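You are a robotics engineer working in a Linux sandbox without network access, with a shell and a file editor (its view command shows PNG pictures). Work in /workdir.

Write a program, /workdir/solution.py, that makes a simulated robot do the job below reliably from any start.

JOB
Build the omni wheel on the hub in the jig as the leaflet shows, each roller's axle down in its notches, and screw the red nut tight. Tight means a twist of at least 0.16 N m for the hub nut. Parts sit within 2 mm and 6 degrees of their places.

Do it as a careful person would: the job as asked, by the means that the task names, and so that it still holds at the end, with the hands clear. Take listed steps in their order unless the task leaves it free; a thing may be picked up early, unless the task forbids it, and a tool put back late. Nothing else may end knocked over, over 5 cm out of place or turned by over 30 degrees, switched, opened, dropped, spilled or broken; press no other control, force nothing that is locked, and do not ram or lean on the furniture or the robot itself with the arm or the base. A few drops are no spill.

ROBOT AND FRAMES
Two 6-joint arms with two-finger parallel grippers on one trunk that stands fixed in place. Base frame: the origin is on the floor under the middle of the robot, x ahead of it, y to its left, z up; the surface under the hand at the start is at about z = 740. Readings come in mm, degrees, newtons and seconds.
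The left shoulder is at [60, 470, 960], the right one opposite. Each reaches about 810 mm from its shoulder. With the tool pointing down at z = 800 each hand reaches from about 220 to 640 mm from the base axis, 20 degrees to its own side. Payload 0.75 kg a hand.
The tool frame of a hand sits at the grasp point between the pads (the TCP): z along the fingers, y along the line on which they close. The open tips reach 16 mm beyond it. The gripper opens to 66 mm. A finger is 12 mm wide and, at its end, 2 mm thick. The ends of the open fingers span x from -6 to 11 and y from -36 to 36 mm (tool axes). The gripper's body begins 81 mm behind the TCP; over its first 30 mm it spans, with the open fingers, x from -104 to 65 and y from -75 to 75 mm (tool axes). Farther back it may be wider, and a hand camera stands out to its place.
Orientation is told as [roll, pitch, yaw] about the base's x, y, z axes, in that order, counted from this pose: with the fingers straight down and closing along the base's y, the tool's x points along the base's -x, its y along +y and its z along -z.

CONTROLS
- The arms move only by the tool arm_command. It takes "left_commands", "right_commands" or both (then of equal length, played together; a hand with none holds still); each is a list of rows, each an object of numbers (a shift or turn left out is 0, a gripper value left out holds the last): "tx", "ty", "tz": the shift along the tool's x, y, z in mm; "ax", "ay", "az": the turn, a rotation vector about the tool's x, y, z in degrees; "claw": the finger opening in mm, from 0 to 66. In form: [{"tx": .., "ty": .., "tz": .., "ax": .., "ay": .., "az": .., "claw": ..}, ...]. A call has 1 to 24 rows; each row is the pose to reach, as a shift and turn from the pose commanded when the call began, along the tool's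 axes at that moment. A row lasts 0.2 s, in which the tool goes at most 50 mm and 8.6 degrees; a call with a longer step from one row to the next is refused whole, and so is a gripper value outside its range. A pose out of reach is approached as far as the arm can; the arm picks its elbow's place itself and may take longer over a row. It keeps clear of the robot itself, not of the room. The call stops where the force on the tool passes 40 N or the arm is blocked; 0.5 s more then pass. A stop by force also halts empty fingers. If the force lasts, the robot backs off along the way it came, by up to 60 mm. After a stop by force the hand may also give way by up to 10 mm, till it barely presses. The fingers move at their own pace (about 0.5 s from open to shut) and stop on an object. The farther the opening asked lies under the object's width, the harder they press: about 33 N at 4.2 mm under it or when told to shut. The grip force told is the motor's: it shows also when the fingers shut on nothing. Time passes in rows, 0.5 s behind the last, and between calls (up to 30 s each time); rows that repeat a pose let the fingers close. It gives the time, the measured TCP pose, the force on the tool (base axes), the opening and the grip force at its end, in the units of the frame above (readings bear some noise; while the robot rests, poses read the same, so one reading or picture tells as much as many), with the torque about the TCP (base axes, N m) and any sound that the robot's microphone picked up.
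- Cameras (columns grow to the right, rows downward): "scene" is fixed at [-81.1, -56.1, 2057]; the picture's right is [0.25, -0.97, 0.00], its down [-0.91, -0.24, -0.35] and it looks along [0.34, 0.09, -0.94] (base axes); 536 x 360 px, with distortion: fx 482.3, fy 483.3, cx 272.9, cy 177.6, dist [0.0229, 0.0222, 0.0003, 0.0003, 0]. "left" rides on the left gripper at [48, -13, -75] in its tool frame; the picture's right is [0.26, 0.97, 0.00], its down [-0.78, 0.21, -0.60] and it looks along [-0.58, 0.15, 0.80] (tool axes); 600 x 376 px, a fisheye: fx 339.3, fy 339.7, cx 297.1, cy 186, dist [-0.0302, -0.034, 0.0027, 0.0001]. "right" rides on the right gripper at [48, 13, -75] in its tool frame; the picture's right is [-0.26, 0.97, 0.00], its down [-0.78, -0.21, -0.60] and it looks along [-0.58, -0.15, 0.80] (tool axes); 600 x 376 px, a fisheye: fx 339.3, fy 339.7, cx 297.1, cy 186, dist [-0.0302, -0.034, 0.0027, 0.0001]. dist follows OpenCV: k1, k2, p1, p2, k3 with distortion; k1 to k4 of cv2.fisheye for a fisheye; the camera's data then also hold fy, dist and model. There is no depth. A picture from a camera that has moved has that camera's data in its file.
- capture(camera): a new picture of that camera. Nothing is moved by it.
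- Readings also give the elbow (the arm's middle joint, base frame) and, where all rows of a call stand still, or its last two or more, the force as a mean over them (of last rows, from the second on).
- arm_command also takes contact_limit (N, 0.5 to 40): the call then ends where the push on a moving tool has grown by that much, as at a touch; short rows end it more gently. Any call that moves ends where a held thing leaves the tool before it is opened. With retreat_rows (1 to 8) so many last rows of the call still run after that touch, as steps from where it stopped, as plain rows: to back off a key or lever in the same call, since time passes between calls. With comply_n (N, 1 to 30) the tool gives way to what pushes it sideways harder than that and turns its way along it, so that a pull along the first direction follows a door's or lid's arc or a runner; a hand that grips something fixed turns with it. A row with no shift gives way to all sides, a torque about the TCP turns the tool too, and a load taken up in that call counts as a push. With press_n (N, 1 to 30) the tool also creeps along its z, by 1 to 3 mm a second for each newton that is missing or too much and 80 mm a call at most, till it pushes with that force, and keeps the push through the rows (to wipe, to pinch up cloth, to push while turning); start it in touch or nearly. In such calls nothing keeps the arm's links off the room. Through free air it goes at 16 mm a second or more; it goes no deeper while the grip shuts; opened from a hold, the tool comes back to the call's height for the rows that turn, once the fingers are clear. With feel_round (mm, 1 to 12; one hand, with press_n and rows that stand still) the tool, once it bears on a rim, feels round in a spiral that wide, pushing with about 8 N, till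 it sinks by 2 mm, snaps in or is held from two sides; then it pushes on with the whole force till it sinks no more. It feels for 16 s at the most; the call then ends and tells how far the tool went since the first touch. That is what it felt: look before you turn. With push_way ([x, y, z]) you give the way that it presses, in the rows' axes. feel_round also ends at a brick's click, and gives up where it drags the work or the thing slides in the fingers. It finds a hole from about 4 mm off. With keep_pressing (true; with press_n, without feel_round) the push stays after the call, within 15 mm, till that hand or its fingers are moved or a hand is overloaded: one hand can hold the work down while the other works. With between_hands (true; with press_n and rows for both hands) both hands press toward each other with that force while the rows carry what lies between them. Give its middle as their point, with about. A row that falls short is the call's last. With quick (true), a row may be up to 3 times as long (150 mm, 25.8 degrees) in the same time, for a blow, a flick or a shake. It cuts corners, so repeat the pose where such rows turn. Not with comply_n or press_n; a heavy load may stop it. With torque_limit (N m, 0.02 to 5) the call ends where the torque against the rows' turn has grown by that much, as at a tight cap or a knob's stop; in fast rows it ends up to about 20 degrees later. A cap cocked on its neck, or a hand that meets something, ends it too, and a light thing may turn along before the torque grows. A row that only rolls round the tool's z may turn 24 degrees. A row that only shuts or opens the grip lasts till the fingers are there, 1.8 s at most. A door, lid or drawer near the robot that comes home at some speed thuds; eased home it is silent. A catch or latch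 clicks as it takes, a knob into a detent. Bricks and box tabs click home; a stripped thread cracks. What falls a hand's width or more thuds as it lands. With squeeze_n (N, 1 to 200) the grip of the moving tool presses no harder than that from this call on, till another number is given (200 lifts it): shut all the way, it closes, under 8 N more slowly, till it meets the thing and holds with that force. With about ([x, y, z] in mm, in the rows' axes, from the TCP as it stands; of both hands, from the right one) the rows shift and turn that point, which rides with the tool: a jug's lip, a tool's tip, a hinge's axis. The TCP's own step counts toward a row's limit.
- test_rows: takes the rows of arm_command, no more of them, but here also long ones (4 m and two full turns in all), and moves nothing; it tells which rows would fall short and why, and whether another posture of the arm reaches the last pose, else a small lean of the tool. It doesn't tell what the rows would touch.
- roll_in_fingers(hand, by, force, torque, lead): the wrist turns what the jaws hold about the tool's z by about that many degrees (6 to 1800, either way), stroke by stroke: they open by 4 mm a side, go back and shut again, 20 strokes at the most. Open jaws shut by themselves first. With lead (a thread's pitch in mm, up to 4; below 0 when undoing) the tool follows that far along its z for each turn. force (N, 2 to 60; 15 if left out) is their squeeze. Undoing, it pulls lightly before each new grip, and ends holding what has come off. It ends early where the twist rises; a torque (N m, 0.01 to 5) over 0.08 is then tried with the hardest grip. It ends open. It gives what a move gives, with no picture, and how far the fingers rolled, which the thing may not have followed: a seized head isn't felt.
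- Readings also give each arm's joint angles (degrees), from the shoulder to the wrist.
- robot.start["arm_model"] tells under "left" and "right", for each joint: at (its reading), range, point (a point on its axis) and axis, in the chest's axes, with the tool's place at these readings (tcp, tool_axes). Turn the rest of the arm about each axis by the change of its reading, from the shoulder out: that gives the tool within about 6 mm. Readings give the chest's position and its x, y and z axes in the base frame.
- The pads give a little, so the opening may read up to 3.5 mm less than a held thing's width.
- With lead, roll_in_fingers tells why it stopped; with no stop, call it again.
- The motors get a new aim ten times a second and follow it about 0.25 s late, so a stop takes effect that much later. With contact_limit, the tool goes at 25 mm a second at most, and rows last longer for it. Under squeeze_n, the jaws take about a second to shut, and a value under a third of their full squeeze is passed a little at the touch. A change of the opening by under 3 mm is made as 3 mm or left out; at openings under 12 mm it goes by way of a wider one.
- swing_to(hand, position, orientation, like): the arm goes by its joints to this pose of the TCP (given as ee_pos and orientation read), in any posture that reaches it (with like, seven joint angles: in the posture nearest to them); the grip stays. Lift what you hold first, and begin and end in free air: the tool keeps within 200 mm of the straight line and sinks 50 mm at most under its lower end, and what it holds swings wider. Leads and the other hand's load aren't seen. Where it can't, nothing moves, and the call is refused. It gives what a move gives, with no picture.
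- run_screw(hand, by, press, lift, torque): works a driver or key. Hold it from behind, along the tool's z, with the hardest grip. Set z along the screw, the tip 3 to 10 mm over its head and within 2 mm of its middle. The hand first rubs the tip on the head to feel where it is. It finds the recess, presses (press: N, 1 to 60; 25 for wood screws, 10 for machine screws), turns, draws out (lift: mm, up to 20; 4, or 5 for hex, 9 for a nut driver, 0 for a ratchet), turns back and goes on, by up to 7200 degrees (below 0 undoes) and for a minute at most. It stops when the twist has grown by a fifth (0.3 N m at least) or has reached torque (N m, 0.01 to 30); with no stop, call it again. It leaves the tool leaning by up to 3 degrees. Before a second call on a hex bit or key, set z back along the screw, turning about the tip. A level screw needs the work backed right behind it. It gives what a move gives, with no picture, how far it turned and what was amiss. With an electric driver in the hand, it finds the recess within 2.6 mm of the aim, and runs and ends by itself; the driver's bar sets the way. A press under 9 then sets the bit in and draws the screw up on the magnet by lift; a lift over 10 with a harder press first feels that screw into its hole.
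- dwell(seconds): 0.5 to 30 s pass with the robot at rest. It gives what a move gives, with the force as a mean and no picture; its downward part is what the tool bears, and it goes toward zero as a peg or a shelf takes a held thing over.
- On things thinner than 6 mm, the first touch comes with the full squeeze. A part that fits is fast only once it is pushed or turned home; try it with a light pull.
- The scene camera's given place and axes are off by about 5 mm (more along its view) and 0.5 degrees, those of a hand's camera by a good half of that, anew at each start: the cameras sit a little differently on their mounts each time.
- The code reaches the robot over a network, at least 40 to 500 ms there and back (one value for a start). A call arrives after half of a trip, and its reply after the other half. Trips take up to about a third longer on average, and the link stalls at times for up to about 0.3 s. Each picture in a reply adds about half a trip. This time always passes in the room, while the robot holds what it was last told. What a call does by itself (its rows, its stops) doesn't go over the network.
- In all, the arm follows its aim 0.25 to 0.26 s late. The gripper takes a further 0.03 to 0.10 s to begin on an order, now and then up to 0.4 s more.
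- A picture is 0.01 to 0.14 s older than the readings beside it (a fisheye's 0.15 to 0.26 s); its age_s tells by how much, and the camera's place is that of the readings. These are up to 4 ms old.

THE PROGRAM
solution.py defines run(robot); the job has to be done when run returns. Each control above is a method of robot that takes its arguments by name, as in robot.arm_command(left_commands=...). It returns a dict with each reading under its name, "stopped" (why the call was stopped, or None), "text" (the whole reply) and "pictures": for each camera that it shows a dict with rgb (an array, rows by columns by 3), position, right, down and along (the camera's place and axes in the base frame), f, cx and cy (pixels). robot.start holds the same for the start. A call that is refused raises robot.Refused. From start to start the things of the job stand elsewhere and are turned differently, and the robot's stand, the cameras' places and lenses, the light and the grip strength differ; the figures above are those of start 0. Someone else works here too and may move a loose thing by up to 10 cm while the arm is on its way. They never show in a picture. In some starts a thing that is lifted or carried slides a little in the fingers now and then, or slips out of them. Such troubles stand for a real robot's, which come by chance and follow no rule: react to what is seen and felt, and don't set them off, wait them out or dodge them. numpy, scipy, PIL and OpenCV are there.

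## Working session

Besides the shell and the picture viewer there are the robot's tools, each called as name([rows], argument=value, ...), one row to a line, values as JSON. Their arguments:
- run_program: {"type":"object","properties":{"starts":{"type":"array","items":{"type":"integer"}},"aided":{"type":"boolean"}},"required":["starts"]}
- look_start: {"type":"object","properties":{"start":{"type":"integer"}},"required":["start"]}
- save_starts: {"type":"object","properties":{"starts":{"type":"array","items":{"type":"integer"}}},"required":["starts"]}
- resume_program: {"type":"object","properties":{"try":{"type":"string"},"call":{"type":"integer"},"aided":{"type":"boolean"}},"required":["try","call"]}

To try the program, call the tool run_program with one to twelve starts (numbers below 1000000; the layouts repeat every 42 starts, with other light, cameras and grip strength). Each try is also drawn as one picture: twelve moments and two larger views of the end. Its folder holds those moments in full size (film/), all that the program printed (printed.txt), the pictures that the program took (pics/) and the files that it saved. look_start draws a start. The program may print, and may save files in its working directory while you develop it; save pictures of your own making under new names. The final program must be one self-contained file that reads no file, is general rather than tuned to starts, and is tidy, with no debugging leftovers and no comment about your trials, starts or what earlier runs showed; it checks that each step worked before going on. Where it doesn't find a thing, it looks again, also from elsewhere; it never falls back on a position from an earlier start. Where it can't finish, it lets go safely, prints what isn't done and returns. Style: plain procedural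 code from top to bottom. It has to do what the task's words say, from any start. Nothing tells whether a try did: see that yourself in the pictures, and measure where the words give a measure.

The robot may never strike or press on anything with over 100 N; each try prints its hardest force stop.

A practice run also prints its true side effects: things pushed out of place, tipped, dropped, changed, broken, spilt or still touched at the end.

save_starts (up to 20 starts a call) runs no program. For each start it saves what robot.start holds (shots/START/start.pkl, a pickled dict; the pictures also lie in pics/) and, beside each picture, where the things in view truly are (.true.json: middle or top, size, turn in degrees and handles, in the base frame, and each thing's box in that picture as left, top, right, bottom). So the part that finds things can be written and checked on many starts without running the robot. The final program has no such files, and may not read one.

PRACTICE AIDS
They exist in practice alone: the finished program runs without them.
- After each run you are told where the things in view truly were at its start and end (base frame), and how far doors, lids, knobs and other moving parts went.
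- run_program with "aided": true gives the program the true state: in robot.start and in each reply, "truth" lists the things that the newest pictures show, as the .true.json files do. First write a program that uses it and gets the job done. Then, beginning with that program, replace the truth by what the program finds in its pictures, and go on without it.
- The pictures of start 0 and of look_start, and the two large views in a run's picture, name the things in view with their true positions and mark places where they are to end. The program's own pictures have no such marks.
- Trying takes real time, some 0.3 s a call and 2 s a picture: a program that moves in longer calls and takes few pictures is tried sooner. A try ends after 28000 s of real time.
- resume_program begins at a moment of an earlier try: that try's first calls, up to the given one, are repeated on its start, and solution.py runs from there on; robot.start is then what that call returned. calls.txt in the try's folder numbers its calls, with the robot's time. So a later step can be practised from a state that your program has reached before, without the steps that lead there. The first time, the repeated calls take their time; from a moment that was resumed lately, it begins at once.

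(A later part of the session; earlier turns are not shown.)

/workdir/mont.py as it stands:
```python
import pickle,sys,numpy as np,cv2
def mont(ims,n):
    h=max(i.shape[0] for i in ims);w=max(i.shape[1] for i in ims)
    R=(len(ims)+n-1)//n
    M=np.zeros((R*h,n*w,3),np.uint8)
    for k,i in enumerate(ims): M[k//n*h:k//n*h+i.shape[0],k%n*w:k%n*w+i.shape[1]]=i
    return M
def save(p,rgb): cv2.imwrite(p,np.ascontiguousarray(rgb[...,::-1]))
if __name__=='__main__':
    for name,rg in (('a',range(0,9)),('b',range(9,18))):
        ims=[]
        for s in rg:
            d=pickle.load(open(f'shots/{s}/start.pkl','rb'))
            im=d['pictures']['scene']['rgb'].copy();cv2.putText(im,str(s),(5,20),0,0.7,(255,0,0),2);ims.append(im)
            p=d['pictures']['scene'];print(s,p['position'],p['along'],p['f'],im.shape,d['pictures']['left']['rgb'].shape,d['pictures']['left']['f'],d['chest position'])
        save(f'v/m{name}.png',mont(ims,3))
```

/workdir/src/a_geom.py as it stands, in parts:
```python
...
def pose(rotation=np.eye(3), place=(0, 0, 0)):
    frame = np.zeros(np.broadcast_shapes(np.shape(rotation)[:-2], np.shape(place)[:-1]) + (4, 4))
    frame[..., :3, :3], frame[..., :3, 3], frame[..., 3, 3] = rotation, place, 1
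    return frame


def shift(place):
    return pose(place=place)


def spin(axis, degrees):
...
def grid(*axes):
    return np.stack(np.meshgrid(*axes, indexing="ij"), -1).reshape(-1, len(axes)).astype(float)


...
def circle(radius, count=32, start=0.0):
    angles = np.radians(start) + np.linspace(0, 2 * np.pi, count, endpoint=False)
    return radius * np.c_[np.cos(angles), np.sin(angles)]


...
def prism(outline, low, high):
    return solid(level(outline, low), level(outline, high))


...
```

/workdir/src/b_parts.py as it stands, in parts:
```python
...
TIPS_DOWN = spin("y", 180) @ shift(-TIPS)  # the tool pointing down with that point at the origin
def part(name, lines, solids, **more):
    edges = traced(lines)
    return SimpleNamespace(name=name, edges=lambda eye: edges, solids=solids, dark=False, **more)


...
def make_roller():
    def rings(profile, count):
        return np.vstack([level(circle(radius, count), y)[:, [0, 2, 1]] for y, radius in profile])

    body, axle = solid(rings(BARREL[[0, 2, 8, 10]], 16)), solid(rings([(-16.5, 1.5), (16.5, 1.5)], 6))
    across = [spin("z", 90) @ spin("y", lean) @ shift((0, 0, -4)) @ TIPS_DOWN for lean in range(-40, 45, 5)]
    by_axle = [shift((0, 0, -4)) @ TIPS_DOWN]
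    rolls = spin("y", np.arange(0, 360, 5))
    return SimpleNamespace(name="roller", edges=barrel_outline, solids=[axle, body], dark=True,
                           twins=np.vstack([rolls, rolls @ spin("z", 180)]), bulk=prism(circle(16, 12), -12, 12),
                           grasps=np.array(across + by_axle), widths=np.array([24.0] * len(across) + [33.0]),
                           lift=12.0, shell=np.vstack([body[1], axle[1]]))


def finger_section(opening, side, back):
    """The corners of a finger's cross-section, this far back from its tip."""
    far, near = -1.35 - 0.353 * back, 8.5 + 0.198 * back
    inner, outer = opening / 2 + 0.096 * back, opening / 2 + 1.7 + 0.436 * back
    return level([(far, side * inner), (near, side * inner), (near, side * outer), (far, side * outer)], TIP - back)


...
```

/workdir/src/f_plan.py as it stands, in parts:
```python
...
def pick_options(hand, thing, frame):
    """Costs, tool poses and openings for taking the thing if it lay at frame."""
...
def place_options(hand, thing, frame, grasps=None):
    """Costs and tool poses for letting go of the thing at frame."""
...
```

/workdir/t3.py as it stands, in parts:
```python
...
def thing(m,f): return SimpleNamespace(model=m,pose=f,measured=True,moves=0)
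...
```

```bash
cd /workdir; cat src/e_motion.py src/f_plan.py; cat dv.py t3.py
```

```text
# ------------------------------------------------------------------ moving the arms
# Each arm has three poses: its aim (what the motors are told), its reading, and its true pose,
# which is the reading corrected by what the hand's camera last saw of the hub or the wheel.

SHOULDERS = {"left": np.array([60.0, 470.0, 960.0]), "right": np.array([60.0, -470.0, 960.0])}
UPPER_ARM, FOREARM, HAND_LENGTH = 305.94, 300.0, 199.7
FINGERS_DOWN = np.diag([-1.0, 1.0, -1.0])


def tool_at(hand, joints):
    """The tool's pose for waist, shoulder, elbow, and the wrist's roll, pitch and roll."""
    waist, shoulder, elbow, roll, pitch, twist = np.moveaxis(np.asarray(joints, float), -1, 0)
    return (shift(SHOULDERS[hand]) @ spin("z", waist) @ spin("y", shoulder) @ shift(UP * UPPER_ARM) @ spin("y", elbow)
            @ shift(UP * FOREARM) @ spin("z", roll) @ spin("y", pitch) @ spin("z", twist) @ shift(UP * HAND_LENGTH))


def joints_for(hand, tool, straightest=0.0):
    """The joints that give the tool's pose; out of reach, the elbow stays at its straightest."""
    x, y, z = np.moveaxis(tool[..., :3, 3] - HAND_LENGTH * tool[..., :3, 2] - SHOULDERS[hand], -1, 0)
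    bend = (x * x + y * y + z * z - UPPER_ARM ** 2 - FOREARM ** 2) / (2 * UPPER_ARM * FOREARM)
    elbow = np.arccos(np.clip(bend, -1, np.cos(np.radians(straightest))))
    shoulder = np.arctan2(np.hypot(x, y), z) - np.arctan2(FOREARM * np.sin(elbow), UPPER_ARM + FOREARM * np.cos(elbow))
    waist, shoulder, elbow = np.degrees([np.arctan2(y, x), shoulder, elbow])
    wrist = spin("y", -shoulder - elbow) @ spin("z", -waist) @ tool
    angles = np.degrees([np.arctan2(wrist[..., 1, 2], wrist[..., 0, 2]), np.arccos(wrist[..., 2, 2].clip(-1, 1)),
                         np.arctan2(wrist[..., 2, 1], -wrist[..., 2, 0])])
    return np.stack([waist, shoulder, elbow, *angles], -1)


def as_true(hand, reading):
    arm = job.arms[hand]
    return pose(arm.turn @ reading[..., :3, :3], reading[..., :3, 3] + arm.offset)


def as_read(hand, true):
    arm = job.arms[hand]
    return pose(arm.turn.T @ true[..., :3, :3], true[..., :3, 3] - arm.offset)


def tool_now(hand):
    return as_true(hand, job.arms[hand].reading)


def note_readings(reply):
    for hand, arm in job.arms.items():
        angles = Rotation.from_euler("xyz", reply[hand + "_orientation"], degrees=True)
        arm.reading = pose(angles.as_matrix() @ FINGERS_DOWN, reply[hand + "_ee_pos"])
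        arm.opening = reply[hand + "_gripper_width"]
    return reply


def with_sag(hand, joints, rising):
    """The aim at which the soft arm comes to these joints; its shoulder lags most while it rises."""
    reach = norm((tool_at(hand, joints)[:3, 3] - SHOULDERS[hand])[:2])
    shoulder = 0.15 + 0.0035 * reach if rising else 0.0006 * reach
    return tool_at(hand, joints - np.array([0, shoulder, 0.5, 0, 0, 0]))


def swing(hand, aim):
    """Moves by the joints in free air; this also fixes the aim that later rows count from."""
    angles = Rotation.from_matrix(aim[:3, :3] @ FINGERS_DOWN).as_euler("xyz", degrees=True)
    note_readings(job.robot.swing_to(hand=hand, position=aim[:3, 3].tolist(), orientation=angles.tolist()))
    job.arms[hand].aim = aim


def stay(hand):
    """Sets the aim to where the arm is, which lets go of any push."""
    swing(hand, with_sag(hand, joints_for(hand, job.arms[hand].reading, 12), False))


def send(hand, aims, claw=None, **options):
    """Plays the aims as rows and tells whether they ran to their end."""
    arm = job.arms[hand]
    path, last = [], arm.aim
    for aim in aims:
        step, turn = aim[:3, 3] - last[:3, 3], turn_between(last, aim)
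        count = max(1, int(np.ceil(max(norm(step) / 45, norm(turn) / 7))))
        path += [shift(step * share) @ turned(last, turn * share) for share in np.arange(1, count + 1) / count]
        last = aim
    for first in range(0, len(path), 16):
        rows = []
        for aim in path[first:first + 16]:
            change = inv(arm.aim) @ aim
            values = np.r_[change[:3, 3], Rotation.from_matrix(change[:3, :3]).as_rotvec(degrees=True)]
            rows.append(dict(zip(("tx", "ty", "tz", "ax", "ay", "az"), values.tolist())))
            if claw is not None:
                rows[-1]["claw"] = float(claw)
        reply = note_readings(job.robot.arm_command(**{hand + "_commands": rows}, **options))
        arm.aim = aim
        if reply["stopped"] or "out of reach" in reply["text"]:
            stay(hand)
            return False
    return True


def follow(hand, path, claw=None, **options):
    """Takes the tool through true poses, allowing for the arm's sag."""
    joints = joints_for(hand, np.array([job.arms[hand].reading, *as_read(hand, np.array(path))]), 13)
    rising = np.diff(joints[:, 1]) < -0.05
    job.arms[hand].sway = 0
    return send(hand, [with_sag(hand, *step) for step in zip(joints[1:], rising)], claw, **options)


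def move_straight(hand, step, claw=None):
    """A straight move that begins gently, for leaving a tight place."""
    shares = np.linspace(0, 1, 3 + int(norm(step) / 8))[1:] ** 1.5
    return follow(hand, shift(shares[:, None] * step) @ tool_now(hand), claw)


def nudge(hand, step):
    """Shifts the aim by a small step without turning it; a sideways reversal first takes up the waist's friction."""
    arm = job.arms[hand]
    sideways = np.cross(UP, arm.reading[:3, 3] - SHOULDERS[hand])
    sway = step @ unit(sideways)
    if abs(sway) > 0.25:
        step = step + (np.sign(sway) - arm.sway) * 0.0017 * sideways
        arm.sway = np.sign(sway)
    return send(hand, [shift(step) @ arm.aim])


def obstacles(but=None):
    """The solids of everything on the table."""
    things = [thing for thing in job.things if thing is not but and all(thing is not arm.held for arm in job.arms.values())]
    return job.fixtures + [body for thing in things
                           for body in solids_at(thing.pose, thing.model.solids if thing.measured else [thing.model.bulk])]


def travel(hand, goal, claw=None):
    """Goes to a true pose over whatever is in the way, no higher than needed, and arrives from above."""
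    arm = job.arms[hand]
    start = tool_now(hand)
    ends = joints_for(hand, np.array([arm.reading, as_read(hand, goal)]), 13)
    count = 4 * int(np.ceil(max(abs(ends[1] - ends[0]) / (3.2, 4, 7, 6.5, 6.5, 6.5)) + 1e-3))
    path = as_true(hand, tool_at(hand, np.linspace(*ends, count + 1)))
    path[:, 2, 3] = np.linspace(start[2, 3], goal[2, 3], count + 1)

    points = np.vstack([gripper_points(opening) for opening in {arm.opening, claw or arm.opening}])
    if arm.held:
        points = np.vstack([points, placed(arm.in_hand, arm.held.model.shell)])
    lifts = np.arange(0, 200, 10)
    gaps = clearance((shift(lifts[:, None, None] * UP) @ path).reshape(-1, 4, 4), points, obstacles(), 18).reshape(len(lifts), -1)
    run = np.r_[0, np.cumsum(norm(np.diff(placed(path, points[::10]), axis=0), axis=2).max(1))]
    wanted = np.minimum(np.minimum(gaps[0, 0] + 0.4 * run, gaps[0, -1] + 0.4 * (run[-1] - run)), 17) - 0.5
    needed = lifts[(gaps < wanted).sum(0).clip(None, len(lifts) - 1)]
    needed = (needed - 0.7 * (abs(run - run[:, None]) - 25).clip(0)).max(1)

    route = shift(needed[:, None] * UP) @ path
    route = [*route[0 if needed[0] > 3 else 4:-1:4], shift(UP * max(needed[-1], 9)) @ goal, shift(UP * 4) @ goal, goal, goal]
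    arm.parked = False
    return follow(hand, route, claw)


def park_pose(hand, waist=45):
    return tool_at(hand, (waist if hand == "left" else -waist, -25, 120, 0, 85, 0))


def park(hand):
    """Takes the hand up and aside, out of the other's way and out of the scene camera's view."""
    if not job.arms[hand].parked:
        travel(hand, as_true(hand, park_pose(hand)))
        job.arms[hand].parked = True


def use(hand):
    park("left" if hand == "right" else "right")


def glide(hand, point, goal, way, until, stride=3.5, steer=True):
    """Steps a point of the tool along the way toward its goal, until it is that far short of it.

    Each step corrects the drift across the way. The result is how far short the point ended,
    which is more than asked if something held it up.
    """
    lag = 0.0
    for _ in range(30):
        here = placed(tool_now(hand), point)
        short = (goal - here) @ way
        if short < until + 0.7 or lag > 7:
            break
        step = min(stride, short - until) * way
        if not nudge(hand, step + 0.7 * steer * (goal - here - short * way)):
            break
        lag = max(0.0, lag + (step + here - placed(tool_now(hand), point)) @ way)
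    return float((goal - placed(tool_now(hand), point)) @ way)


def set_claw(hand, opening, **options):
    send(hand, [job.arms[hand].aim], opening, **options)


# ------------------------------------------------------------------ choosing grasps

def posture_costs(hand, tools):
    """How awkward each true pose is for the arm; infinite where it cannot take it."""
    _, shoulder, elbow, roll, pitch, twist = joints_for(hand, as_read(hand, tools)).T
    lean = np.degrees(np.arccos(-tools[:, 2, 2].clip(-1, 1)))
    costs = ((lean / 20) ** 2 + ((38 - elbow).clip(0) / 10) ** 2 + ((35 - pitch).clip(0) / 8) ** 2 + (twist / 170) ** 2
             + ((abs(twist) - 150).clip(0) / 10) ** 2)
    possible = (elbow > 16) & (shoulder < 79) & (pitch > 15) & (pitch < 120) & (abs(roll) < 110) & (abs(twist) < 168) & (lean < 55)
    return np.where(possible, costs, np.inf)


def tool_options(hand, model, frame, grasps, openings, solids, least_gap=0.3):
    """For each grasp, the least cost and the best tool pose among the part's equivalent poses at frame."""
    tools = frame @ model.twins @ grasps[:, None]
    costs = posture_costs(hand, tools.reshape(-1, 4, 4)).reshape(tools.shape[:2])
    for opening in np.unique(openings):
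        which = np.isfinite(costs) & (np.asarray(openings) == opening)[:, None]
        if which.any():
            gaps = clearance(tools[which], gripper_points(opening), solids, 4)
            costs[which] += np.where(gaps < least_gap, np.inf, 0.4 * (4 - gaps) ** 2)
    best = np.arange(len(grasps)), costs.argmin(1)
    return costs[best], tools[best]


def pick_options(hand, thing, frame):
    """Costs, tool poses and openings for taking the thing if it lay at frame."""
    model = thing.model
    solids = obstacles(but=thing) + (solids_at(frame, model.solids[:-1]) if model in (NOTCHED, STAR) else [])
    wide, narrow = (tool_options(hand, model, frame, model.grasps, model.widths + spare, solids) for spare in (12, 6))
    tight = narrow[0] + 1.5 < wide[0]
    return (np.where(tight, narrow[0] + 1.5, wide[0]), np.where(tight[:, None, None], narrow[1], wide[1]),
            model.widths + np.where(tight, 6, 12))


def place_options(hand, thing, frame, grasps=None):
    """Costs and tool poses for letting go of the thing at frame."""
    model = thing.model
    solids = obstacles(but=thing) + (solids_at(frame, model.solids[:-1]) if model in (NOTCHED, STAR) else [])
    openings = model.widths + 5 if grasps is None else [job.arms[hand].opening + 6]
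    costs, tools = tool_options(hand, model, shift(UP * 1.2) @ frame, model.grasps if grasps is None else grasps, openings, solids)
    return costs, shift(UP * -1.2) @ tools


def make_plan(cost, hand, picks, places, seat):
    index = (picks[0] + places[0]).argmin()
    return SimpleNamespace(cost=cost + picks[0][index] + places[0][index], hand=hand, pick=picks[1][index],
                           opening=picks[2][index], grasp=index, place=places[1][index], seat=seat)


def free_spots(thing):
    """Bare places on the table, between the two arms, where the thing could be put down."""
    size = norm(thing.model.shell[:, :2], axis=1).max()
    scores = (job.room > size + 10) * (1 + np.minimum(job.room - size, 30) / 30 - norm(MAP - (330, 0), axis=2) / 500)
    return peaks_of(scores, 0.05, 50, 5)


def plan_move(thing, seats):
    """The best way to bring the thing to one of the seats; if no hand can do it in one go, its first leg.

    seats holds (pose, costs and tool poses by hand). A plan without a seat puts the thing down on the table.
    """
    picks = {hand: pick_options(hand, thing, thing.pose) for hand in HANDS}
    direct = [make_plan(0.7 * job.arms[hand].parked - seat.urgency, hand, picks[hand], seat.options[hand], seat)
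              for seat in seats for hand in HANDS]
    best = min(direct, key=lambda plan: plan.cost)
    if best.cost < 9 + 10 * thing.moves:
        return best
    model = thing.model
    yaws = {"roller": range(0, 180, 45), "nut": [0]}.get(model.name, (0, 30, 60))
    for spot in free_spots(thing):
        for frame in shift((*spot, TABLE + model.lift)) @ spin("z", list(yaws)):
            onward = {hand: pick_options(hand, thing, frame) for hand in HANDS}
            rest = min((onward[hand][0] + seat.options[hand][0]).min() - seat.urgency for seat in seats for hand in HANDS)
            for hand in HANDS:
                if rest + picks[hand][0].min() + 4 + 10 * thing.moves < best.cost:
                    plan = make_plan(rest + 4 + 10 * thing.moves, hand, picks[hand], place_options(hand, thing, frame), None)
                    plan.spot = frame
                    best = min(best, plan, key=lambda option: option.cost)
    return best


def make_seat(thing, frame):
    options = {hand: place_options(hand, thing, frame) for hand in HANDS}
    least = min(costs.min() for costs, _ in options.values())
    return SimpleNamespace(pose=frame, options=options, urgency=1.2 * least if np.isfinite(least) else 0.0)


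def viewpoint(hand, place, distance):
    """An easy tool pose from which the hand's camera sees the place, this far beyond the finger tips."""
    leans = spin("z", np.arange(0, 360, 15))[:, None] @ spin("y", np.arange(0, 55, 5)) @ spin("z", -np.arange(0, 360, 15))[:, None]
    tools = (shift(place) @ leans.reshape(-1, 1, 4, 4) @ spin("z", np.arange(0, 360, 30)) @ TIPS_DOWN
             @ shift((0.2 * distance - 5, 0, -distance))).reshape(-1, 4, 4)
    costs = posture_costs(hand, tools) + (tools[:, 2, 0] + 0.2) * 2
    best = np.argsort(costs)[:150]
    costs = costs[best] + (25 - clearance(tools[best], gripper_points(50), obstacles(), 25))
    return costs.min(), tools[best[costs.argmin()]]


# development helpers
import pickle,glob,cv2,numpy as np,sys,time
from mont import mont,save
np.set_printoptions(suppress=True,linewidth=200,precision=2)
exec(''.join(open(f).read() for f in sorted(glob.glob('/workdir/src/[a-y]_*.py'))))
def draw(view,model,frame,blockers=(),f=2,im=None,col=(255,0,0),g=.6):
    if im is None: im=cv2.resize(((view.rgb/255.)**g*255).astype(np.uint8),None,fx=f,fy=f,interpolation=cv2.INTER_CUBIC)
    for u in visible_edges(view,model,frame,list(blockers))[1]: cv2.circle(im,tuple(np.round(((u+.5)*f-.5)*8).astype(int)),7,col,-1,cv2.LINE_AA,3)
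    return im
def crop(im,view,P,f,r):
    u=(project(view,np.array(P,float))*f).astype(int);im=np.pad(im,((999,999),(999,999),(0,0)));return im[u[1]-r+999:u[1]+r+999,u[0]-r+999:u[0]+r+999]
def drawsolids(im,view,solids,f,col=(0,255,0)):
    for _,c in solids:
        P=np.vstack([np.linspace(a,b,6) for a in c[:12] for b in c[:12]]);cv2.polylines(im,[cv2.convexHull((project(view,P)*f).astype(np.int32))],True,col,1)
from dv import *
import json
rng=np.random.default_rng(0)
def thing(m,f): return SimpleNamespace(model=m,pose=f,measured=True,moves=0)
for s in map(int,sys.argv[1:]):
    T={}
    for c in ('scene','left','right'):
        for t in json.load(open(f'shots/{s}/pics/000_{c}.true.json'))['things']: T[(t['name'],tuple(t['centre']))]=t
    job.arms={h:SimpleNamespace(turn=Rotation.from_rotvec(unit(rng.normal(size=3))*5,degrees=True).as_matrix(),offset=rng.normal(size=3)*6,held=None,parked=False) for h in HANDS}
    job.things=[];job.fixtures=[prism(oblong(900,900),540,740)]
    for (n,c),t in T.items():
        m={'wheel hub':HUB,'notched plate':NOTCHED,'star plate':STAR,'hub nut':NUT,'rubber roller':ROLLER}.get(n)
        if m: job.things.append(thing(m,shift((c[0],c[1],c[2] if m is ROLLER else 740))@spin('z',t['yaw'])))
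        if n=='parts board': job.fixtures+=solids_at(shift((c[0],c[1],740))@spin('z',t['yaw']),[prism(oblong(130,65),-20,9)])
    hub=[t for t in job.things if t.model is HUB][0];hx,hy=hub.pose[:2,3];o=f'{s} hub {hx:.0f},{hy:.0f}: ';t0=time.time()
    def room():
        R=np.minimum(np.minimum(MAP[...,0]-(hx-220),hx+185-MAP[...,0]),np.minimum(hy+370-MAP[...,1],MAP[...,1]-(hy-380)))
        for t in job.things:
            if t.pose[2,3]<765: R=np.minimum(R,norm(MAP-t.pose[:2,3],axis=2)-{'roller':14,'nut':16}.get(t.model.name,60))
        job.room=np.minimum(R,np.maximum(abs(MAP[...,0]-hx+10)-65,abs(MAP[...,1]-hy-175)-130))
    def do(t,seats):
        global o
        for k in range(3):
            room();p=plan_move(t,seats);o+=f"{p.hand[0]}{p.cost+(p.seat.urgency if p.seat else 0):.0f}"+('>' if not p.seat else ' ')
            if p.seat: t.pose=p.seat.pose;return p.seat
            t.pose=p.spot;t.moves+=1
    g=lambda m:[t for t in job.things if t.model is m]
    b=g(NOTCHED)[0];do(b,[make_seat(b,hub.pose@shift(UP*31.5))]);o+='| '
    F=[b.pose@spin('z',45*k)@shift(SEAT) for k in range(8)];R=g(ROLLER);job.things+=(ghost:=[thing(ROLLER,f) for f in F])
    seats=[make_seat(t,t.pose) for t in ghost];job.things=job.things[:-8];pk=' '.join('/'.join('%.0f'%x.options[h][0].min() for h in HANDS) for x in seats)
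    for r in R:
        x=do(r,seats);seats=[y for y in seats if y is not x]
    o+='| ';b=g(STAR)[0];do(b,[make_seat(b,hub.pose@shift(UP*46.1))]);b=g(NUT)[0];do(b,[make_seat(b,hub.pose@shift(UP*62.1))])
    print(o,'  pockets',pk,f'{time.time()-t0:.0f}s',flush=True)
```

View /workdir/start0/pics/000_scene.png

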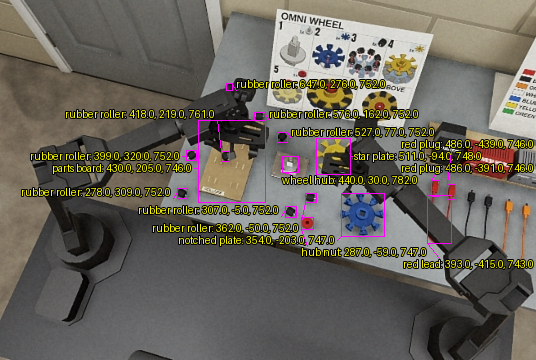

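```bash
cd /workdir; ls runs runs/*/ | head -80; cat t1.py t2.py; python3 - <<'E'
import json
for t in json.load(open('shots/3/pics/000_scene.true.json'))['things']: print(t)
E
OMP_NUM_THREADS=1 python3 t3.py 0 1 2 3
```

```text
runs:
002_start1
004_start0
005_start0
006_start0
007_start0
007_start24
008_start5
009_start5
009_start6
009_start7
009_start8
010_start5
011_start13
011_start27
012_start27
013_start27

runs/002_start1/:
pics

runs/004_start0/:
calls.txt
film
film.png
log.pkl
pics
printed.txt
solution.py

runs/005_start0/:
calls.txt
film
film.png
log.pkl
pics
printed.txt
solution.py

runs/006_start0/:
calls.txt
film
film.png
log.pkl
pics
printed.txt
solution.py

runs/007_start0/:
calls.txt
film
film.png
log.pkl
pics
printed.txt
solution.py
steps.pkl

runs/007_start24/:
calls.txt
film
film.png
log.pkl
pics
printed.txt
solution.py
steps.pkl

runs/008_start5/:
calls.txt
film
film.png
pics
printed.txt
solution.py

runs/009_start5/:
calls.txt
film
film.png
from dv import *
import lib0
L=pickle.load(open('runs/006_start0/log.pkl','rb'))
ims=[];big=[]
p=L[12]['r']['pictures']['right'];print({k:v for k,v in p.items() if k!='rgb'})
for i,name,model in ((12,'rubber roller',ROLLER),(13,'rubber roller',ROLLER),(10,'rubber roller',ROLLER),(10,'hub nut',NUT),(11,'hub nut',NUT),(5,'notched plate',NOTCHED),(8,'star plate',STAR),(15,'wheel hub',HUB),(19,'notched plate',NOTCHED)):
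    l=L[i];h=l['cam'];p=l['r']['pictures'][h];tool=pose(lib0.rpy(*l['last'][h+'_orientation']),l['last'][h+'_ee_pos']);w=l['last'][h+'_gripper_width']
    v=make_view(p,camera_pose(p));t0=time.time()
    if w>20: F=search(v,finger_edges(w),[tool],grid(*[spread(7,1)]*3),[],(5,5,5,.2,.2,.2));off=inv(tool)@F.pose
    tool=tool@off;v.blockers=solids_at(tool,finger_solids(w))
    c=min((np.array(t['centre']) for t in l['r']['truth'] if t['name']==name),key=lambda c:norm(c[:2]-tool[:2,3]))
    if model is not ROLLER: c[2]=740
    yaws={'roller':range(0,180,15),'nut':[0],'hub':range(-8,9,4)}.get(model.name,range(0,90,5))
    t1=time.time();r=search(v,model,shift(c)@spin('z',list(yaws)),grid(spread(21,2),spread(21,2),spread(10,10)),[],(20,20,20,6,6,20))
    print(i,name,off[:3,3],round(F.share,2),r.count,round(r.share,2),r.pose[:3,3]-c,r.pose[2,:2]*57.3,round(t1-t0,2),round(time.time()-t1,2))
    f=4 if model in(ROLLER,NUT) else 1.3
    ims.append(crop(draw(v,model,r.pose,f=f),v,r.pose[:3,3]+[0,0,0 if model is ROLLER else 10],f,200))
    if i in(19,12): im=draw(v,finger_edges(w),tool,f=1);drawsolids(im,v,v.blockers,1);big.append(im)
save('v/a.png',np.vstack([mont(ims[:8],3),mont(big,2)]))
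from dv import *
import json
ims=[]
for s in range(32):
    p=pickle.load(open(f'shots/{s}/start.pkl','rb'))['pictures']['scene'];v=make_view(p,camera_pose(p));t0=time.time()
    T=json.load(open(f'shots/{s}/pics/000_scene.true.json'))['things']
    area=map_table(v);H=spot_hubs(v,area);job.hub=SimpleNamespace(pose=shift([t['centre'] for t in T if t['name']=='wheel hub'][0]));P=spot_parts(v,area);o=f'{s} {time.time()-t0:.1f}s '
    h=[t['centre'] for t in T if t['name']=='wheel hub'];off=np.zeros(2)
    if h and H: o+=f"hub {(H[0][:2,3]-h[0][:2]).round()} {(np.degrees(np.arctan2(H[0][1,0],H[0][0,0]))+90)%180-90:.1f} "
    for m,n in ((NOTCHED,'notched plate'),(STAR,'star plate'),(NUT,'hub nut'),(ROLLER,'rubber roller')):
        C=np.array([t['centre'] for t in T if t['name']==n]).reshape(-1,3)
        o+=f" {n[:4]}{len(C)}:"+''.join('+' if len(C) and norm(C-q,axis=1).min()<28 else '-' for mm,q in P if mm is m)
    print(o,len(job.board),len(job.fixtures))
    if s in (1,3,6,8,10,13,14,19,21,27,29,30):
        im=(from_above(v,3)*150).clip(0,255).astype(np.uint8);im[~area]//=2;px=lambda q:(int((q[1]-MAP_Y[0])/CELL),int((q[0]-MAP_X[0])/CELL))
        for m,q in P: cv2.circle(im,px(q),{'roller':10,'nut':12}.get(m.name,32),(0,255,0),2)
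        if H: cv2.polylines(im,[np.array([px(q) for q in placed(H[0],level(oblong(40,50),0))])],True,(255,0,255),2)
        for _,c in job.fixtures[1:]: cv2.polylines(im,[np.array([px(q) for q in c[:4]])],True,(255,0,0),2)
        ims.append(cv2.resize(im[::-1,::-1],None,fx=.6,fy=.6,interpolation=cv2.INTER_AREA))
save('v/a.png',mont(ims,3))
{'name': 'notched plate', 'centre': [537.0, -219.0, 747.0], 'size': [117.0, 117.0, 15.0], 'yaw': -158.0, 'tilt': 0, 'foot_top_z': [740.0, 755.0], 'box': [353, 180, 405, 235]}
{'name': 'star plate', 'centre': [353.0, -3.0, 748.0], 'size': [117.0, 117.0, 17.0], 'yaw': -3.0, 'tilt': 0, 'foot_top_z': [740.0, 757.0], 'box': [222, 210, 271, 267]}
{'name': 'rubber roller', 'centre': [524.0, 98.0, 752.0], 'size': [24.0, 33.0, 24.0], 'yaw': -66.0, 'tilt': 0, 'foot_top_z': [740.0, 764.0], 'box': [239, 142, 250, 156]}
{'name': 'rubber roller', 'centre': [317.0, 151.0, 752.0], 'size': [24.0, 33.0, 24.0], 'yaw': -46.0, 'tilt': 0, 'foot_top_z': [740.0, 764.0], 'box': [172, 213, 185, 227]}
{'name': 'rubber roller', 'centre': [614.0, 66.0, 752.0], 'size': [24.0, 33.0, 24.0], 'yaw': 163.0, 'tilt': 0, 'foot_top_z': [740.0, 764.0], 'box': [270, 115, 283, 129]}
{'name': 'rubber roller', 'centre': [494.0, 221.0, 761.0], 'size': [24.0, 33.0, 24.0], 'yaw': -27.0, 'tilt': 0, 'foot_top_z': [749.0, 773.0], 'box': [183, 129, 196, 142]}
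{'name': 'rubber roller', 'centre': [355.0, 90.0, 752.0], 'size': [24.0, 33.0, 24.0], 'yaw': 179.0, 'tilt': 0, 'foot_top_z': [740.0, 764.0], 'box': [204, 210, 218, 224]}
{'name': 'rubber roller', 'centre': [632.0, 303.0, 752.0], 'size': [24.0, 33.0, 24.0], 'yaw': -15.0, 'tilt': 0, 'foot_top_z': [740.0, 764.0], 'box': [182, 66, 195, 79]}
{'name': 'rubber roller', 'centre': [504.0, -115.0, 752.0], 'size': [24.0, 33.0, 24.0], 'yaw': -77.0, 'tilt': 34, 'foot_top_z': [735.0, 768.0], 'box': [322, 191, 329, 206]}
{'name': 'rubber roller', 'centre': [388.0, 223.0, 761.0], 'size': [24.0, 33.0, 24.0], 'yaw': -178.0, 'tilt': 0, 'foot_top_z': [749.0, 773.0], 'box': [158, 169, 172, 183]}
{'name': 'hub nut', 'centre': [458.0, 315.0, 747.0], 'size': [32.0, 32.0, 15.0], 'yaw': 135.0, 'tilt': 0, 'foot_top_z': [740.0, 755.0], 'box': [138, 125, 154, 140]}
{'name': 'wheel hub', 'centre': [490.0, 30.0, 782.0], 'size': [48.0, 48.0, 69.0], 'yaw': -90.0, 'tilt': 0, 'foot_top_z': [747.0, 816.0], 'box': [254, 162, 276, 184]}
{'name': 'parts board', 'centre': [492.0, 201.0, 746.0], 'size': [130.0, 260.0, 11.0], 'yaw': -91.0, 'tilt': 0, 'foot_top_z': [740.0, 751.0], 'box': [146, 83, 251, 205]}
{'name': 'red lead', 'centre': [443.0, -415.0, 743.0], 'corners': [[387.0, -400.0, 742.0], [384.0, -432.0, 742.0], [516.0, -439.0, 746.0], [516.0, -391.0, 746.0]], 'top_z': 746.0, 'box': [426, 253, 470, 322]}
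0 hub 440,30: r4 | linf l1 l0 l0 l0 l0 l2 l5 | r2 l0    pockets 1/0 4/1 1/7 0/inf 0/inf 0/2 0/0 0/0 3s
1 hub 490,-20: r2 | l1 l5 l1 r1 r1 linf l11 l16>r5 | r1 r1    pockets inf/0 inf/0 inf/4 2/inf 1/6 1/1 1/0 3/0 4s
2 hub 440,-70: r1 | r0 l8 linf l3 r1 r4>r0 r0 r1 | r0 r0    pockets inf/0 inf/0 8/0 1/1 0/0 0/0 1/0 2/0 5s
3 hub 490,30: r5 | linf l1 l10 l0 l0 l6 r1 l5>r3 | l1 linf    pockets 4/1 inf/2 5/inf 1/inf 0/inf 0/3 0/1 1/0 5s
```

```bash
cd /workdir; cat > t4.py <<'E'
from dv import *
import json
src=open('t3.py').read().split("    hub=[t for")[0]
exec(src+'''
    for t in job.things:
        if t.model is HUB: continue
        c=[pick_options(h,t,t.pose)[0].min() for h in HANDS]
        if min(c)>9:
            keep=job.things;job.things=[t];c2=[pick_options(h,t,t.pose)[0].min() for h in HANDS];kf=job.fixtures;job.fixtures=kf[:1];c3=[pick_options(h,t,t.pose)[0].min() for h in HANDS];job.things=keep;job.fixtures=kf
            print(s,t.model.name,t.pose[:3,3],round(np.degrees(np.arctan2(t.pose[1,0],t.pose[0,0]))),np.array(c),np.array(c2),np.array(c3),'reach',[round(norm(t.pose[:2,3]-SHOULDERS[h][:2])) for h in HANDS])
''')
E
OMP_NUM_THREADS=1 python3 t4.py $(seq 0 31); ls v; cat mont.py
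```

```text
0 roller [399. 320. 752.] -122 [inf inf] [inf inf] [0.01  inf] reach [371, 860]
1 roller [460. 263. 752.] 123 [inf inf] [inf inf] [0.02  inf] reach [450, 835]
2 roller [388. 206. 752.] 158 [inf inf] [inf inf] [0.01  inf] reach [421, 751]
3 roller [524.  98. 752.] -66 [inf inf] [inf inf] [0.21  inf] reach [595, 733]
3 nut [458. 315. 740.] 135 [inf inf] [inf inf] [ 0. inf] reach [427, 880]
4 roller [386. 132. 752.] 83 [inf inf] [inf inf] [0.05 2.49] reach [470, 685]
6 roller [527. 191. 752.] -101 [inf inf] [inf inf] [0.01  inf] reach [544, 809]
6 roller [601.  35. 752.] 3 [inf inf] [inf inf] [inf inf] reach [694, 740]
7 roller [520. 318. 752.] 126 [inf inf] [inf inf] [0.04  inf] reach [484, 912]
7 roller [457. 108. 752.] -63 [inf inf] [inf inf] [0.01 3.91] reach [537, 701]
9 roller [636.  30. 752.] -84 [inf inf] [inf inf] [inf inf] reach [725, 763]
9 roller [466.  68. 752.] 88 [inf inf] [inf inf] [0.13 3.29] reach [571, 674]
9 roller [621.   3. 752.] 24 [inf inf] [inf inf] [inf inf] reach [730, 734]
10 roller [533. 419. 752.] 165 [inf inf] [inf inf] [0.01  inf] reach [476, 1007]
10 roller [458. 422. 752.] -93 [inf inf] [inf inf] [ 0. inf] reach [401, 977]
11 roller [482. 103. 752.] 46 [inf inf] [inf inf] [0.   3.75] reach [559, 712]
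12 roller [525. 177. 753.] -5 [inf inf] [inf inf] [0.03  inf] reach [550, 797]
12 roller [427. 360. 752.] -93 [inf inf] [inf inf] [0.01  inf] reach [383, 908]
13 roller [501. 359. 752.] 164 [inf inf] [inf inf] [ 0. inf] reach [455, 939]
13 roller [644.  54. 752.] 166 [inf inf] [inf inf] [inf inf] reach [717, 785]
14 nut [450.  57. 740.] -177 [inf inf] [inf inf] [0.   1.73] reach [568, 656]
15 roller [506. 362. 752.] -177 [inf inf] [inf inf] [0.01  inf] reach [459, 944]
16 nut [447. 210. 740.] -77 [inf inf] [inf inf] [ 0. inf] reach [466, 782]
18 roller [427.  96. 752.] -115 [inf inf] [inf inf] [0.02 1.44] reach [524, 675]
19 roller [390. 249. 752.] -90 [inf inf] [inf inf] [0.04  inf] reach [397, 791]
20 roller [510.  50. 752.] 28 [inf inf] [inf inf] [0.53 3.08] reach [616, 688]
21 roller [414. 112. 752.] -86 [inf inf] [inf inf] [0.06 3.94] reach [503, 681]
21 roller [452. 300. 752.] -70 [inf inf] [inf inf] [0.04  inf] reach [427, 864]
22 roller [429.   4. 752.] 105 [inf inf] [inf inf] [0.08 0.56] reach [594, 601]
23 roller [392. 230. 752.] 162 [inf inf] [inf inf] [0.01  inf] reach [410, 775]
23 roller [407.  -6. 752.] -42 [inf inf] [inf inf] [0.11 0.06] reach [589, 579]
24 roller [457. 102. 752.] 27 [inf inf] [inf inf] [0.01 4.25] reach [541, 696]
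26 roller [602.  -1. 752.] 29 [9.69  inf] [9.69 8.89] [9.69 8.89] reach [718, 717]
27 roller [567. 301. 752.] 109 [inf inf] [inf inf] [0.03  inf] reach [534, 923]
27 roller [662.  76. 752.] -14 [inf inf] [10.44   inf] [10.38   inf] reach [719, 813]
27 roller [727. 225. 752.] 41 [9.28  inf] [9.28  inf] [9.28  inf] reach [711, 963]
28 roller [535. 263. 752.] 44 [inf inf] [inf inf] [0.03  inf] reach [518, 873]
28 roller [469. 265. 752.] -114 [inf inf] [inf inf] [ 0. inf] reach [457, 841]
30 roller [617. -41. 752.] -110 [inf inf] [inf inf] [inf inf] reach [756, 703]
a.png
b.png
c.png
ma.png
mb.png
o1.txt
o2.txt
import pickle,sys,numpy as np,cv2
def mont(ims,n):
    h=max(i.shape[0] for i in ims);w=max(i.shape[1] for i in ims)
    R=(len(ims)+n-1)//n
    M=np.zeros((R*h,n*w,3),np.uint8)
    for k,i in enumerate(ims): M[k//n*h:k//n*h+i.shape[0],k%n*w:k%n*w+i.shape[1]]=i
    return M
def save(p,rgb): cv2.imwrite(p,np.ascontiguousarray(rgb[...,::-1]))
if __name__=='__main__':
    for name,rg in (('a',range(0,9)),('b',range(9,18))):
        ims=[]
        for s in rg:
            d=pickle.load(open(f'shots/{s}/start.pkl','rb'))
            im=d['pictures']['scene']['rgb'].copy();cv2.putText(im,str(s),(5,20),0,0.7,(255,0,0),2);ims.append(im)
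            p=d['pictures']['scene'];print(s,p['position'],p['along'],p['f'],im.shape,d['pictures']['left']['rgb'].shape,d['pictures']['left']['f'],d['chest position'])
        save(f'v/m{name}.png',mont(ims,3))
```

```bash
cd /workdir; sed -i 's/prism(oblong(130,65),-20,9)/prism(oblong(65,130),-20,9)/; s/abs(MAP\[...,0\]-hx+10)-65,abs(MAP\[...,1\]-hy-175)-130/abs(MAP[...,0]-hx+10)-130,abs(MAP[...,1]-hy-175)-65/' t3.py
python3 - <<'E'
s=open('src/b_parts.py').read()
old=s[s.index("    across = ["):s.index("def finger_section")]
new='''    across = [spin("z", 90) @ spin("y", lean) @ shift((0, 0, -4)) @ TIPS_DOWN for lean in range(-40, 45, 5)]
    rough = [spin("z", yaw) @ spin("y", lean) @ shift((0, 0, -2)) @ TIPS_DOWN
             for yaw, lean in [(0, 0), *grid((70, 90, 110), (-50, -40, -30, 30, 40, 50))]]
    rolls = spin("y", np.arange(0, 360, 5))
    return SimpleNamespace(name="roller", edges=barrel_outline, solids=[axle, body], dark=True,
                           twins=np.vstack([rolls, rolls @ spin("z", 180)]), bulk=prism(circle(16, 12), -12, 12),
                           grasps=np.array(across + rough), rough=np.arange(len(across + rough)) >= len(across),
                           widths=np.r_[[24.0] * len(across), 33, [28] * 6, [24] * 6, [28] * 6],
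                           lift=12.0, shell=np.vstack([body[1], axle[1]]))


'''
s=s.replace(old,new)
s=s.replace("solids=solids, dark=False, **more)","solids=solids, dark=False, rough=False, **more)")
open('src/b_parts.py','w').write(s)
s=open('src/f_plan.py').read()
s=s.replace("""    options = {hand: place_options(hand, thing, frame) for hand in HANDS}
""","""    options = {hand: place_options(hand, thing, frame) for hand in HANDS}
    for costs, _ in options.values():
        costs[thing.model.rough] = np.inf
""").replace("(lean < 55)","(lean < 60)")
open('src/f_plan.py','w').write(s)
E
(OMP_NUM_THREADS=1 python3 t3.py $(seq 0 15) > v/o1.txt &  OMP_NUM_THREADS=1 python3 t3.py $(seq 16 31) > v/o2.txt; wait); cat v/o1.txt v/o2.txt
```

```text
0 hub 440,30: r4 | l0 l9 r0 l0 l0 l0 l1 l5 | r2 l0    pockets 1/0 4/1 1/7 0/inf 0/inf 0/2 0/0 0/0 1s
1 hub 490,-20: r2 | l1 l5 l1 r1 r1 l4 l4>r0 l6>r5 | r1 r1    pockets inf/0 inf/0 inf/4 2/inf 1/6 1/1 1/0 3/0 6s
2 hub 440,-70: r1 | r0 l8 l1 l3 r1 r4>r0 r0 r1 | r0 r0    pockets inf/0 inf/0 8/0 1/1 0/0 0/0 1/0 2/0 4s
3 hub 490,30: r5 | l3 l0 l10 l0 l6 l1 r1 l5>r4 | l1 l1    pockets 4/1 inf/2 5/inf 1/inf 0/inf 0/3 0/1 1/0 6s
4 hub 440,-170: r1 | r0 r0 r0 r0 r0 l3 l7 r7 | r0 r0    pockets inf/0 inf/0 inf/0 10/0 3/0 3/0 5/0 inf/0 2s
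5 hub 490,-20: r3 | r0 r0 l3 r2 l1 r11 l4 l8>r0 | r2 r2    pockets inf/0 inf/1 inf/7 2/inf 1/inf 1/1 1/0 3/0 4s
6 hub 490,130: l2 | l5>l1 l0 l0 l0 l2 l0 linf l0 | r5>l0 l0    pockets 0/3 1/11 1/inf 0/inf 0/inf 0/inf 0/4 0/3 6s
7 hub 490,30: r4 | l1 l0 l0 l8 l0 l1 l6 l5>r3 | r2 l1    pockets 4/0 inf/2 4/inf 0/inf 0/inf 0/2 0/1 1/0 4s
8 hub 390,80: r4 | l0 l0 l0 l0 l0 l0 l0 l0 | r3 l0    pockets 0/0 0/1 0/7 0/inf 0/inf 0/3 0/1 0/0 2s
9 hub 490,-20: r3 | r0 linf l4>l1 l1 r0 l21>r1 l4 r14 | r1 r1    pockets inf/0 inf/1 inf/5 2/inf 1/8 1/1 1/0 3/0 8s
10 hub 490,130: r6>l1 | l1 l0 l1 l0 l0 l2 l0 l3 | l0 l0    pockets 0/3 1/inf 0/inf 0/inf 0/inf 0/inf 0/4 0/3 2s
11 hub 490,30: r4 | l1 l5 l0 l0 l11 r13 l1 l5 | r2 l1    pockets 4/0 inf/1 3/8 0/inf 0/inf 0/2 0/0 0/0 7s
12 hub 490,80: r8 | l4 l2 l1 l0 l5 l0 l0 l0 | r7 l3    pockets 1/2 4/4 1/inf 0/inf 0/inf 0/5 0/2 0/1 1s
13 hub 540,80: r7>l3 | l1 r8>l0 l12 l0 r4 l1 l2 linf | r5>l1 l2    pockets 6/3 inf/7 9/inf 1/inf 0/inf 0/inf 0/3 1/2 6s
14 hub 490,-220: r1 | r0 r0 r3 r0 l7>r1 r0 r0 r0 | r0 r3    pockets inf/0 inf/0 inf/0 inf/0 inf/0 inf/0 inf/0 inf/0 4s
15 hub 490,80: r8 | r2 l1 l1 l0 l4 l0 l6 r7 | r7 l0    pockets 2/2 7/4 3/inf 0/inf 0/inf 0/6 0/2 0/1 1s
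16 hub 490,-70: r2 | r0 linf r10 l2 l1 r0 r1 l6 | r1 l5    pockets inf/0 inf/0 inf/3 4/8 1/2 1/0 2/0 4/0 4s
17 hub 490,-20: r2 | r0 r0 l1 linf l1 r0 l4 l5>r5 | r1 l4    pockets inf/0 inf/0 inf/4 2/inf 1/6 1/1 1/0 3/0 6s
18 hub 390,30: r2 | l4>r0 r0 r0 l1 l0 l0 l0 l0 | r0 r0    pockets 0/0 1/0 0/1 0/6 0/3 0/0 0/0 0/0 5s
19 hub 390,-20: r1 | l0 r1 l0 l0 r1 l0 l4 l7 | r0 r0    pockets 3/0 6/0 1/0 0/2 0/1 0/0 0/0 0/0 2s
20 hub 490,-20: r2 | l1 l3 l8 r3 r0 l1 r6 l4>r1 | r1 r1    pockets inf/0 inf/0 inf/4 1/inf 0/5 0/1 0/0 2/0 3s
21 hub 440,30: r4 | l3 l0 l3 l0 l0 r3 l2 l4 | r2 l0    pockets 2/0 7/1 2/6 0/inf 0/inf 0/2 0/0 0/0 1s
22 hub 490,-70: r2 | l2 l2 r6 r2 r0 r5 l6 r0 | r0 r0    pockets inf/0 inf/0 inf/2 4/5 1/1 1/0 2/0 4/0 1s
23 hub 440,-70: r1 | r1 r0 l1 r0 l5 l1 r0 r6>r0 | r0 r0    pockets inf/0 inf/0 inf/0 2/1 1/0 0/0 1/0 3/0 4s
24 hub 440,30: r4 | l4 r0 l0 r3 l0 l0 l9 l9>l0 | r2 l1    pockets 3/0 7/1 2/7 0/inf 0/inf 0/2 0/0 0/0 4s
25 hub 440,-70: r1 | l4 r0 l1 l1 r0 r1 r13>r0 r1 | r0 r0    pockets inf/0 inf/0 inf/0 2/2 1/0 1/0 1/0 4/0 4s
26 hub 490,-20: r3 | l1 r1 l0 l1 l3 r10 r0 l19>r1 | r1 r1    pockets inf/0 inf/1 inf/6 1/inf 0/5 0/1 0/0 2/0 4s
27 hub 540,30: r6 | l0 l0 l1 linf l3 l9 l6>r5 linf | r4 l2    pockets inf/1 inf/3 inf/inf 1/inf 0/inf 0/3 0/1 1/1 7s
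28 hub 490,-20: r3 | r0 r0 l0 l0 l3 r1 l5>r1 l5>r8 | r1 r1    pockets inf/0 inf/1 inf/6 1/inf 0/5 0/1 1/0 2/0 6s
29 hub 490,80: l6 | l1 l0 l0 r3 l0 l3 l2 | r7 l6    pockets 2/2 7/4 2/inf 0/inf 0/inf 0/6 0/2 0/1 1s
30 hub 490,-20: r3 | l0 l1 r0 r1 l3 l8>r0 l6>r10 r15>r2 | r1 r2    pockets inf/0 inf/1 inf/8 1/inf 0/8 0/1 0/0 2/0 9s
31 hub 440,30: r3 | l0 l0 l0 l0 l1 l3 l4 r1 | r1 l5    pockets 2/0 7/1 2/4 0/inf 0/inf 0/1 0/0 0/0 1s
```

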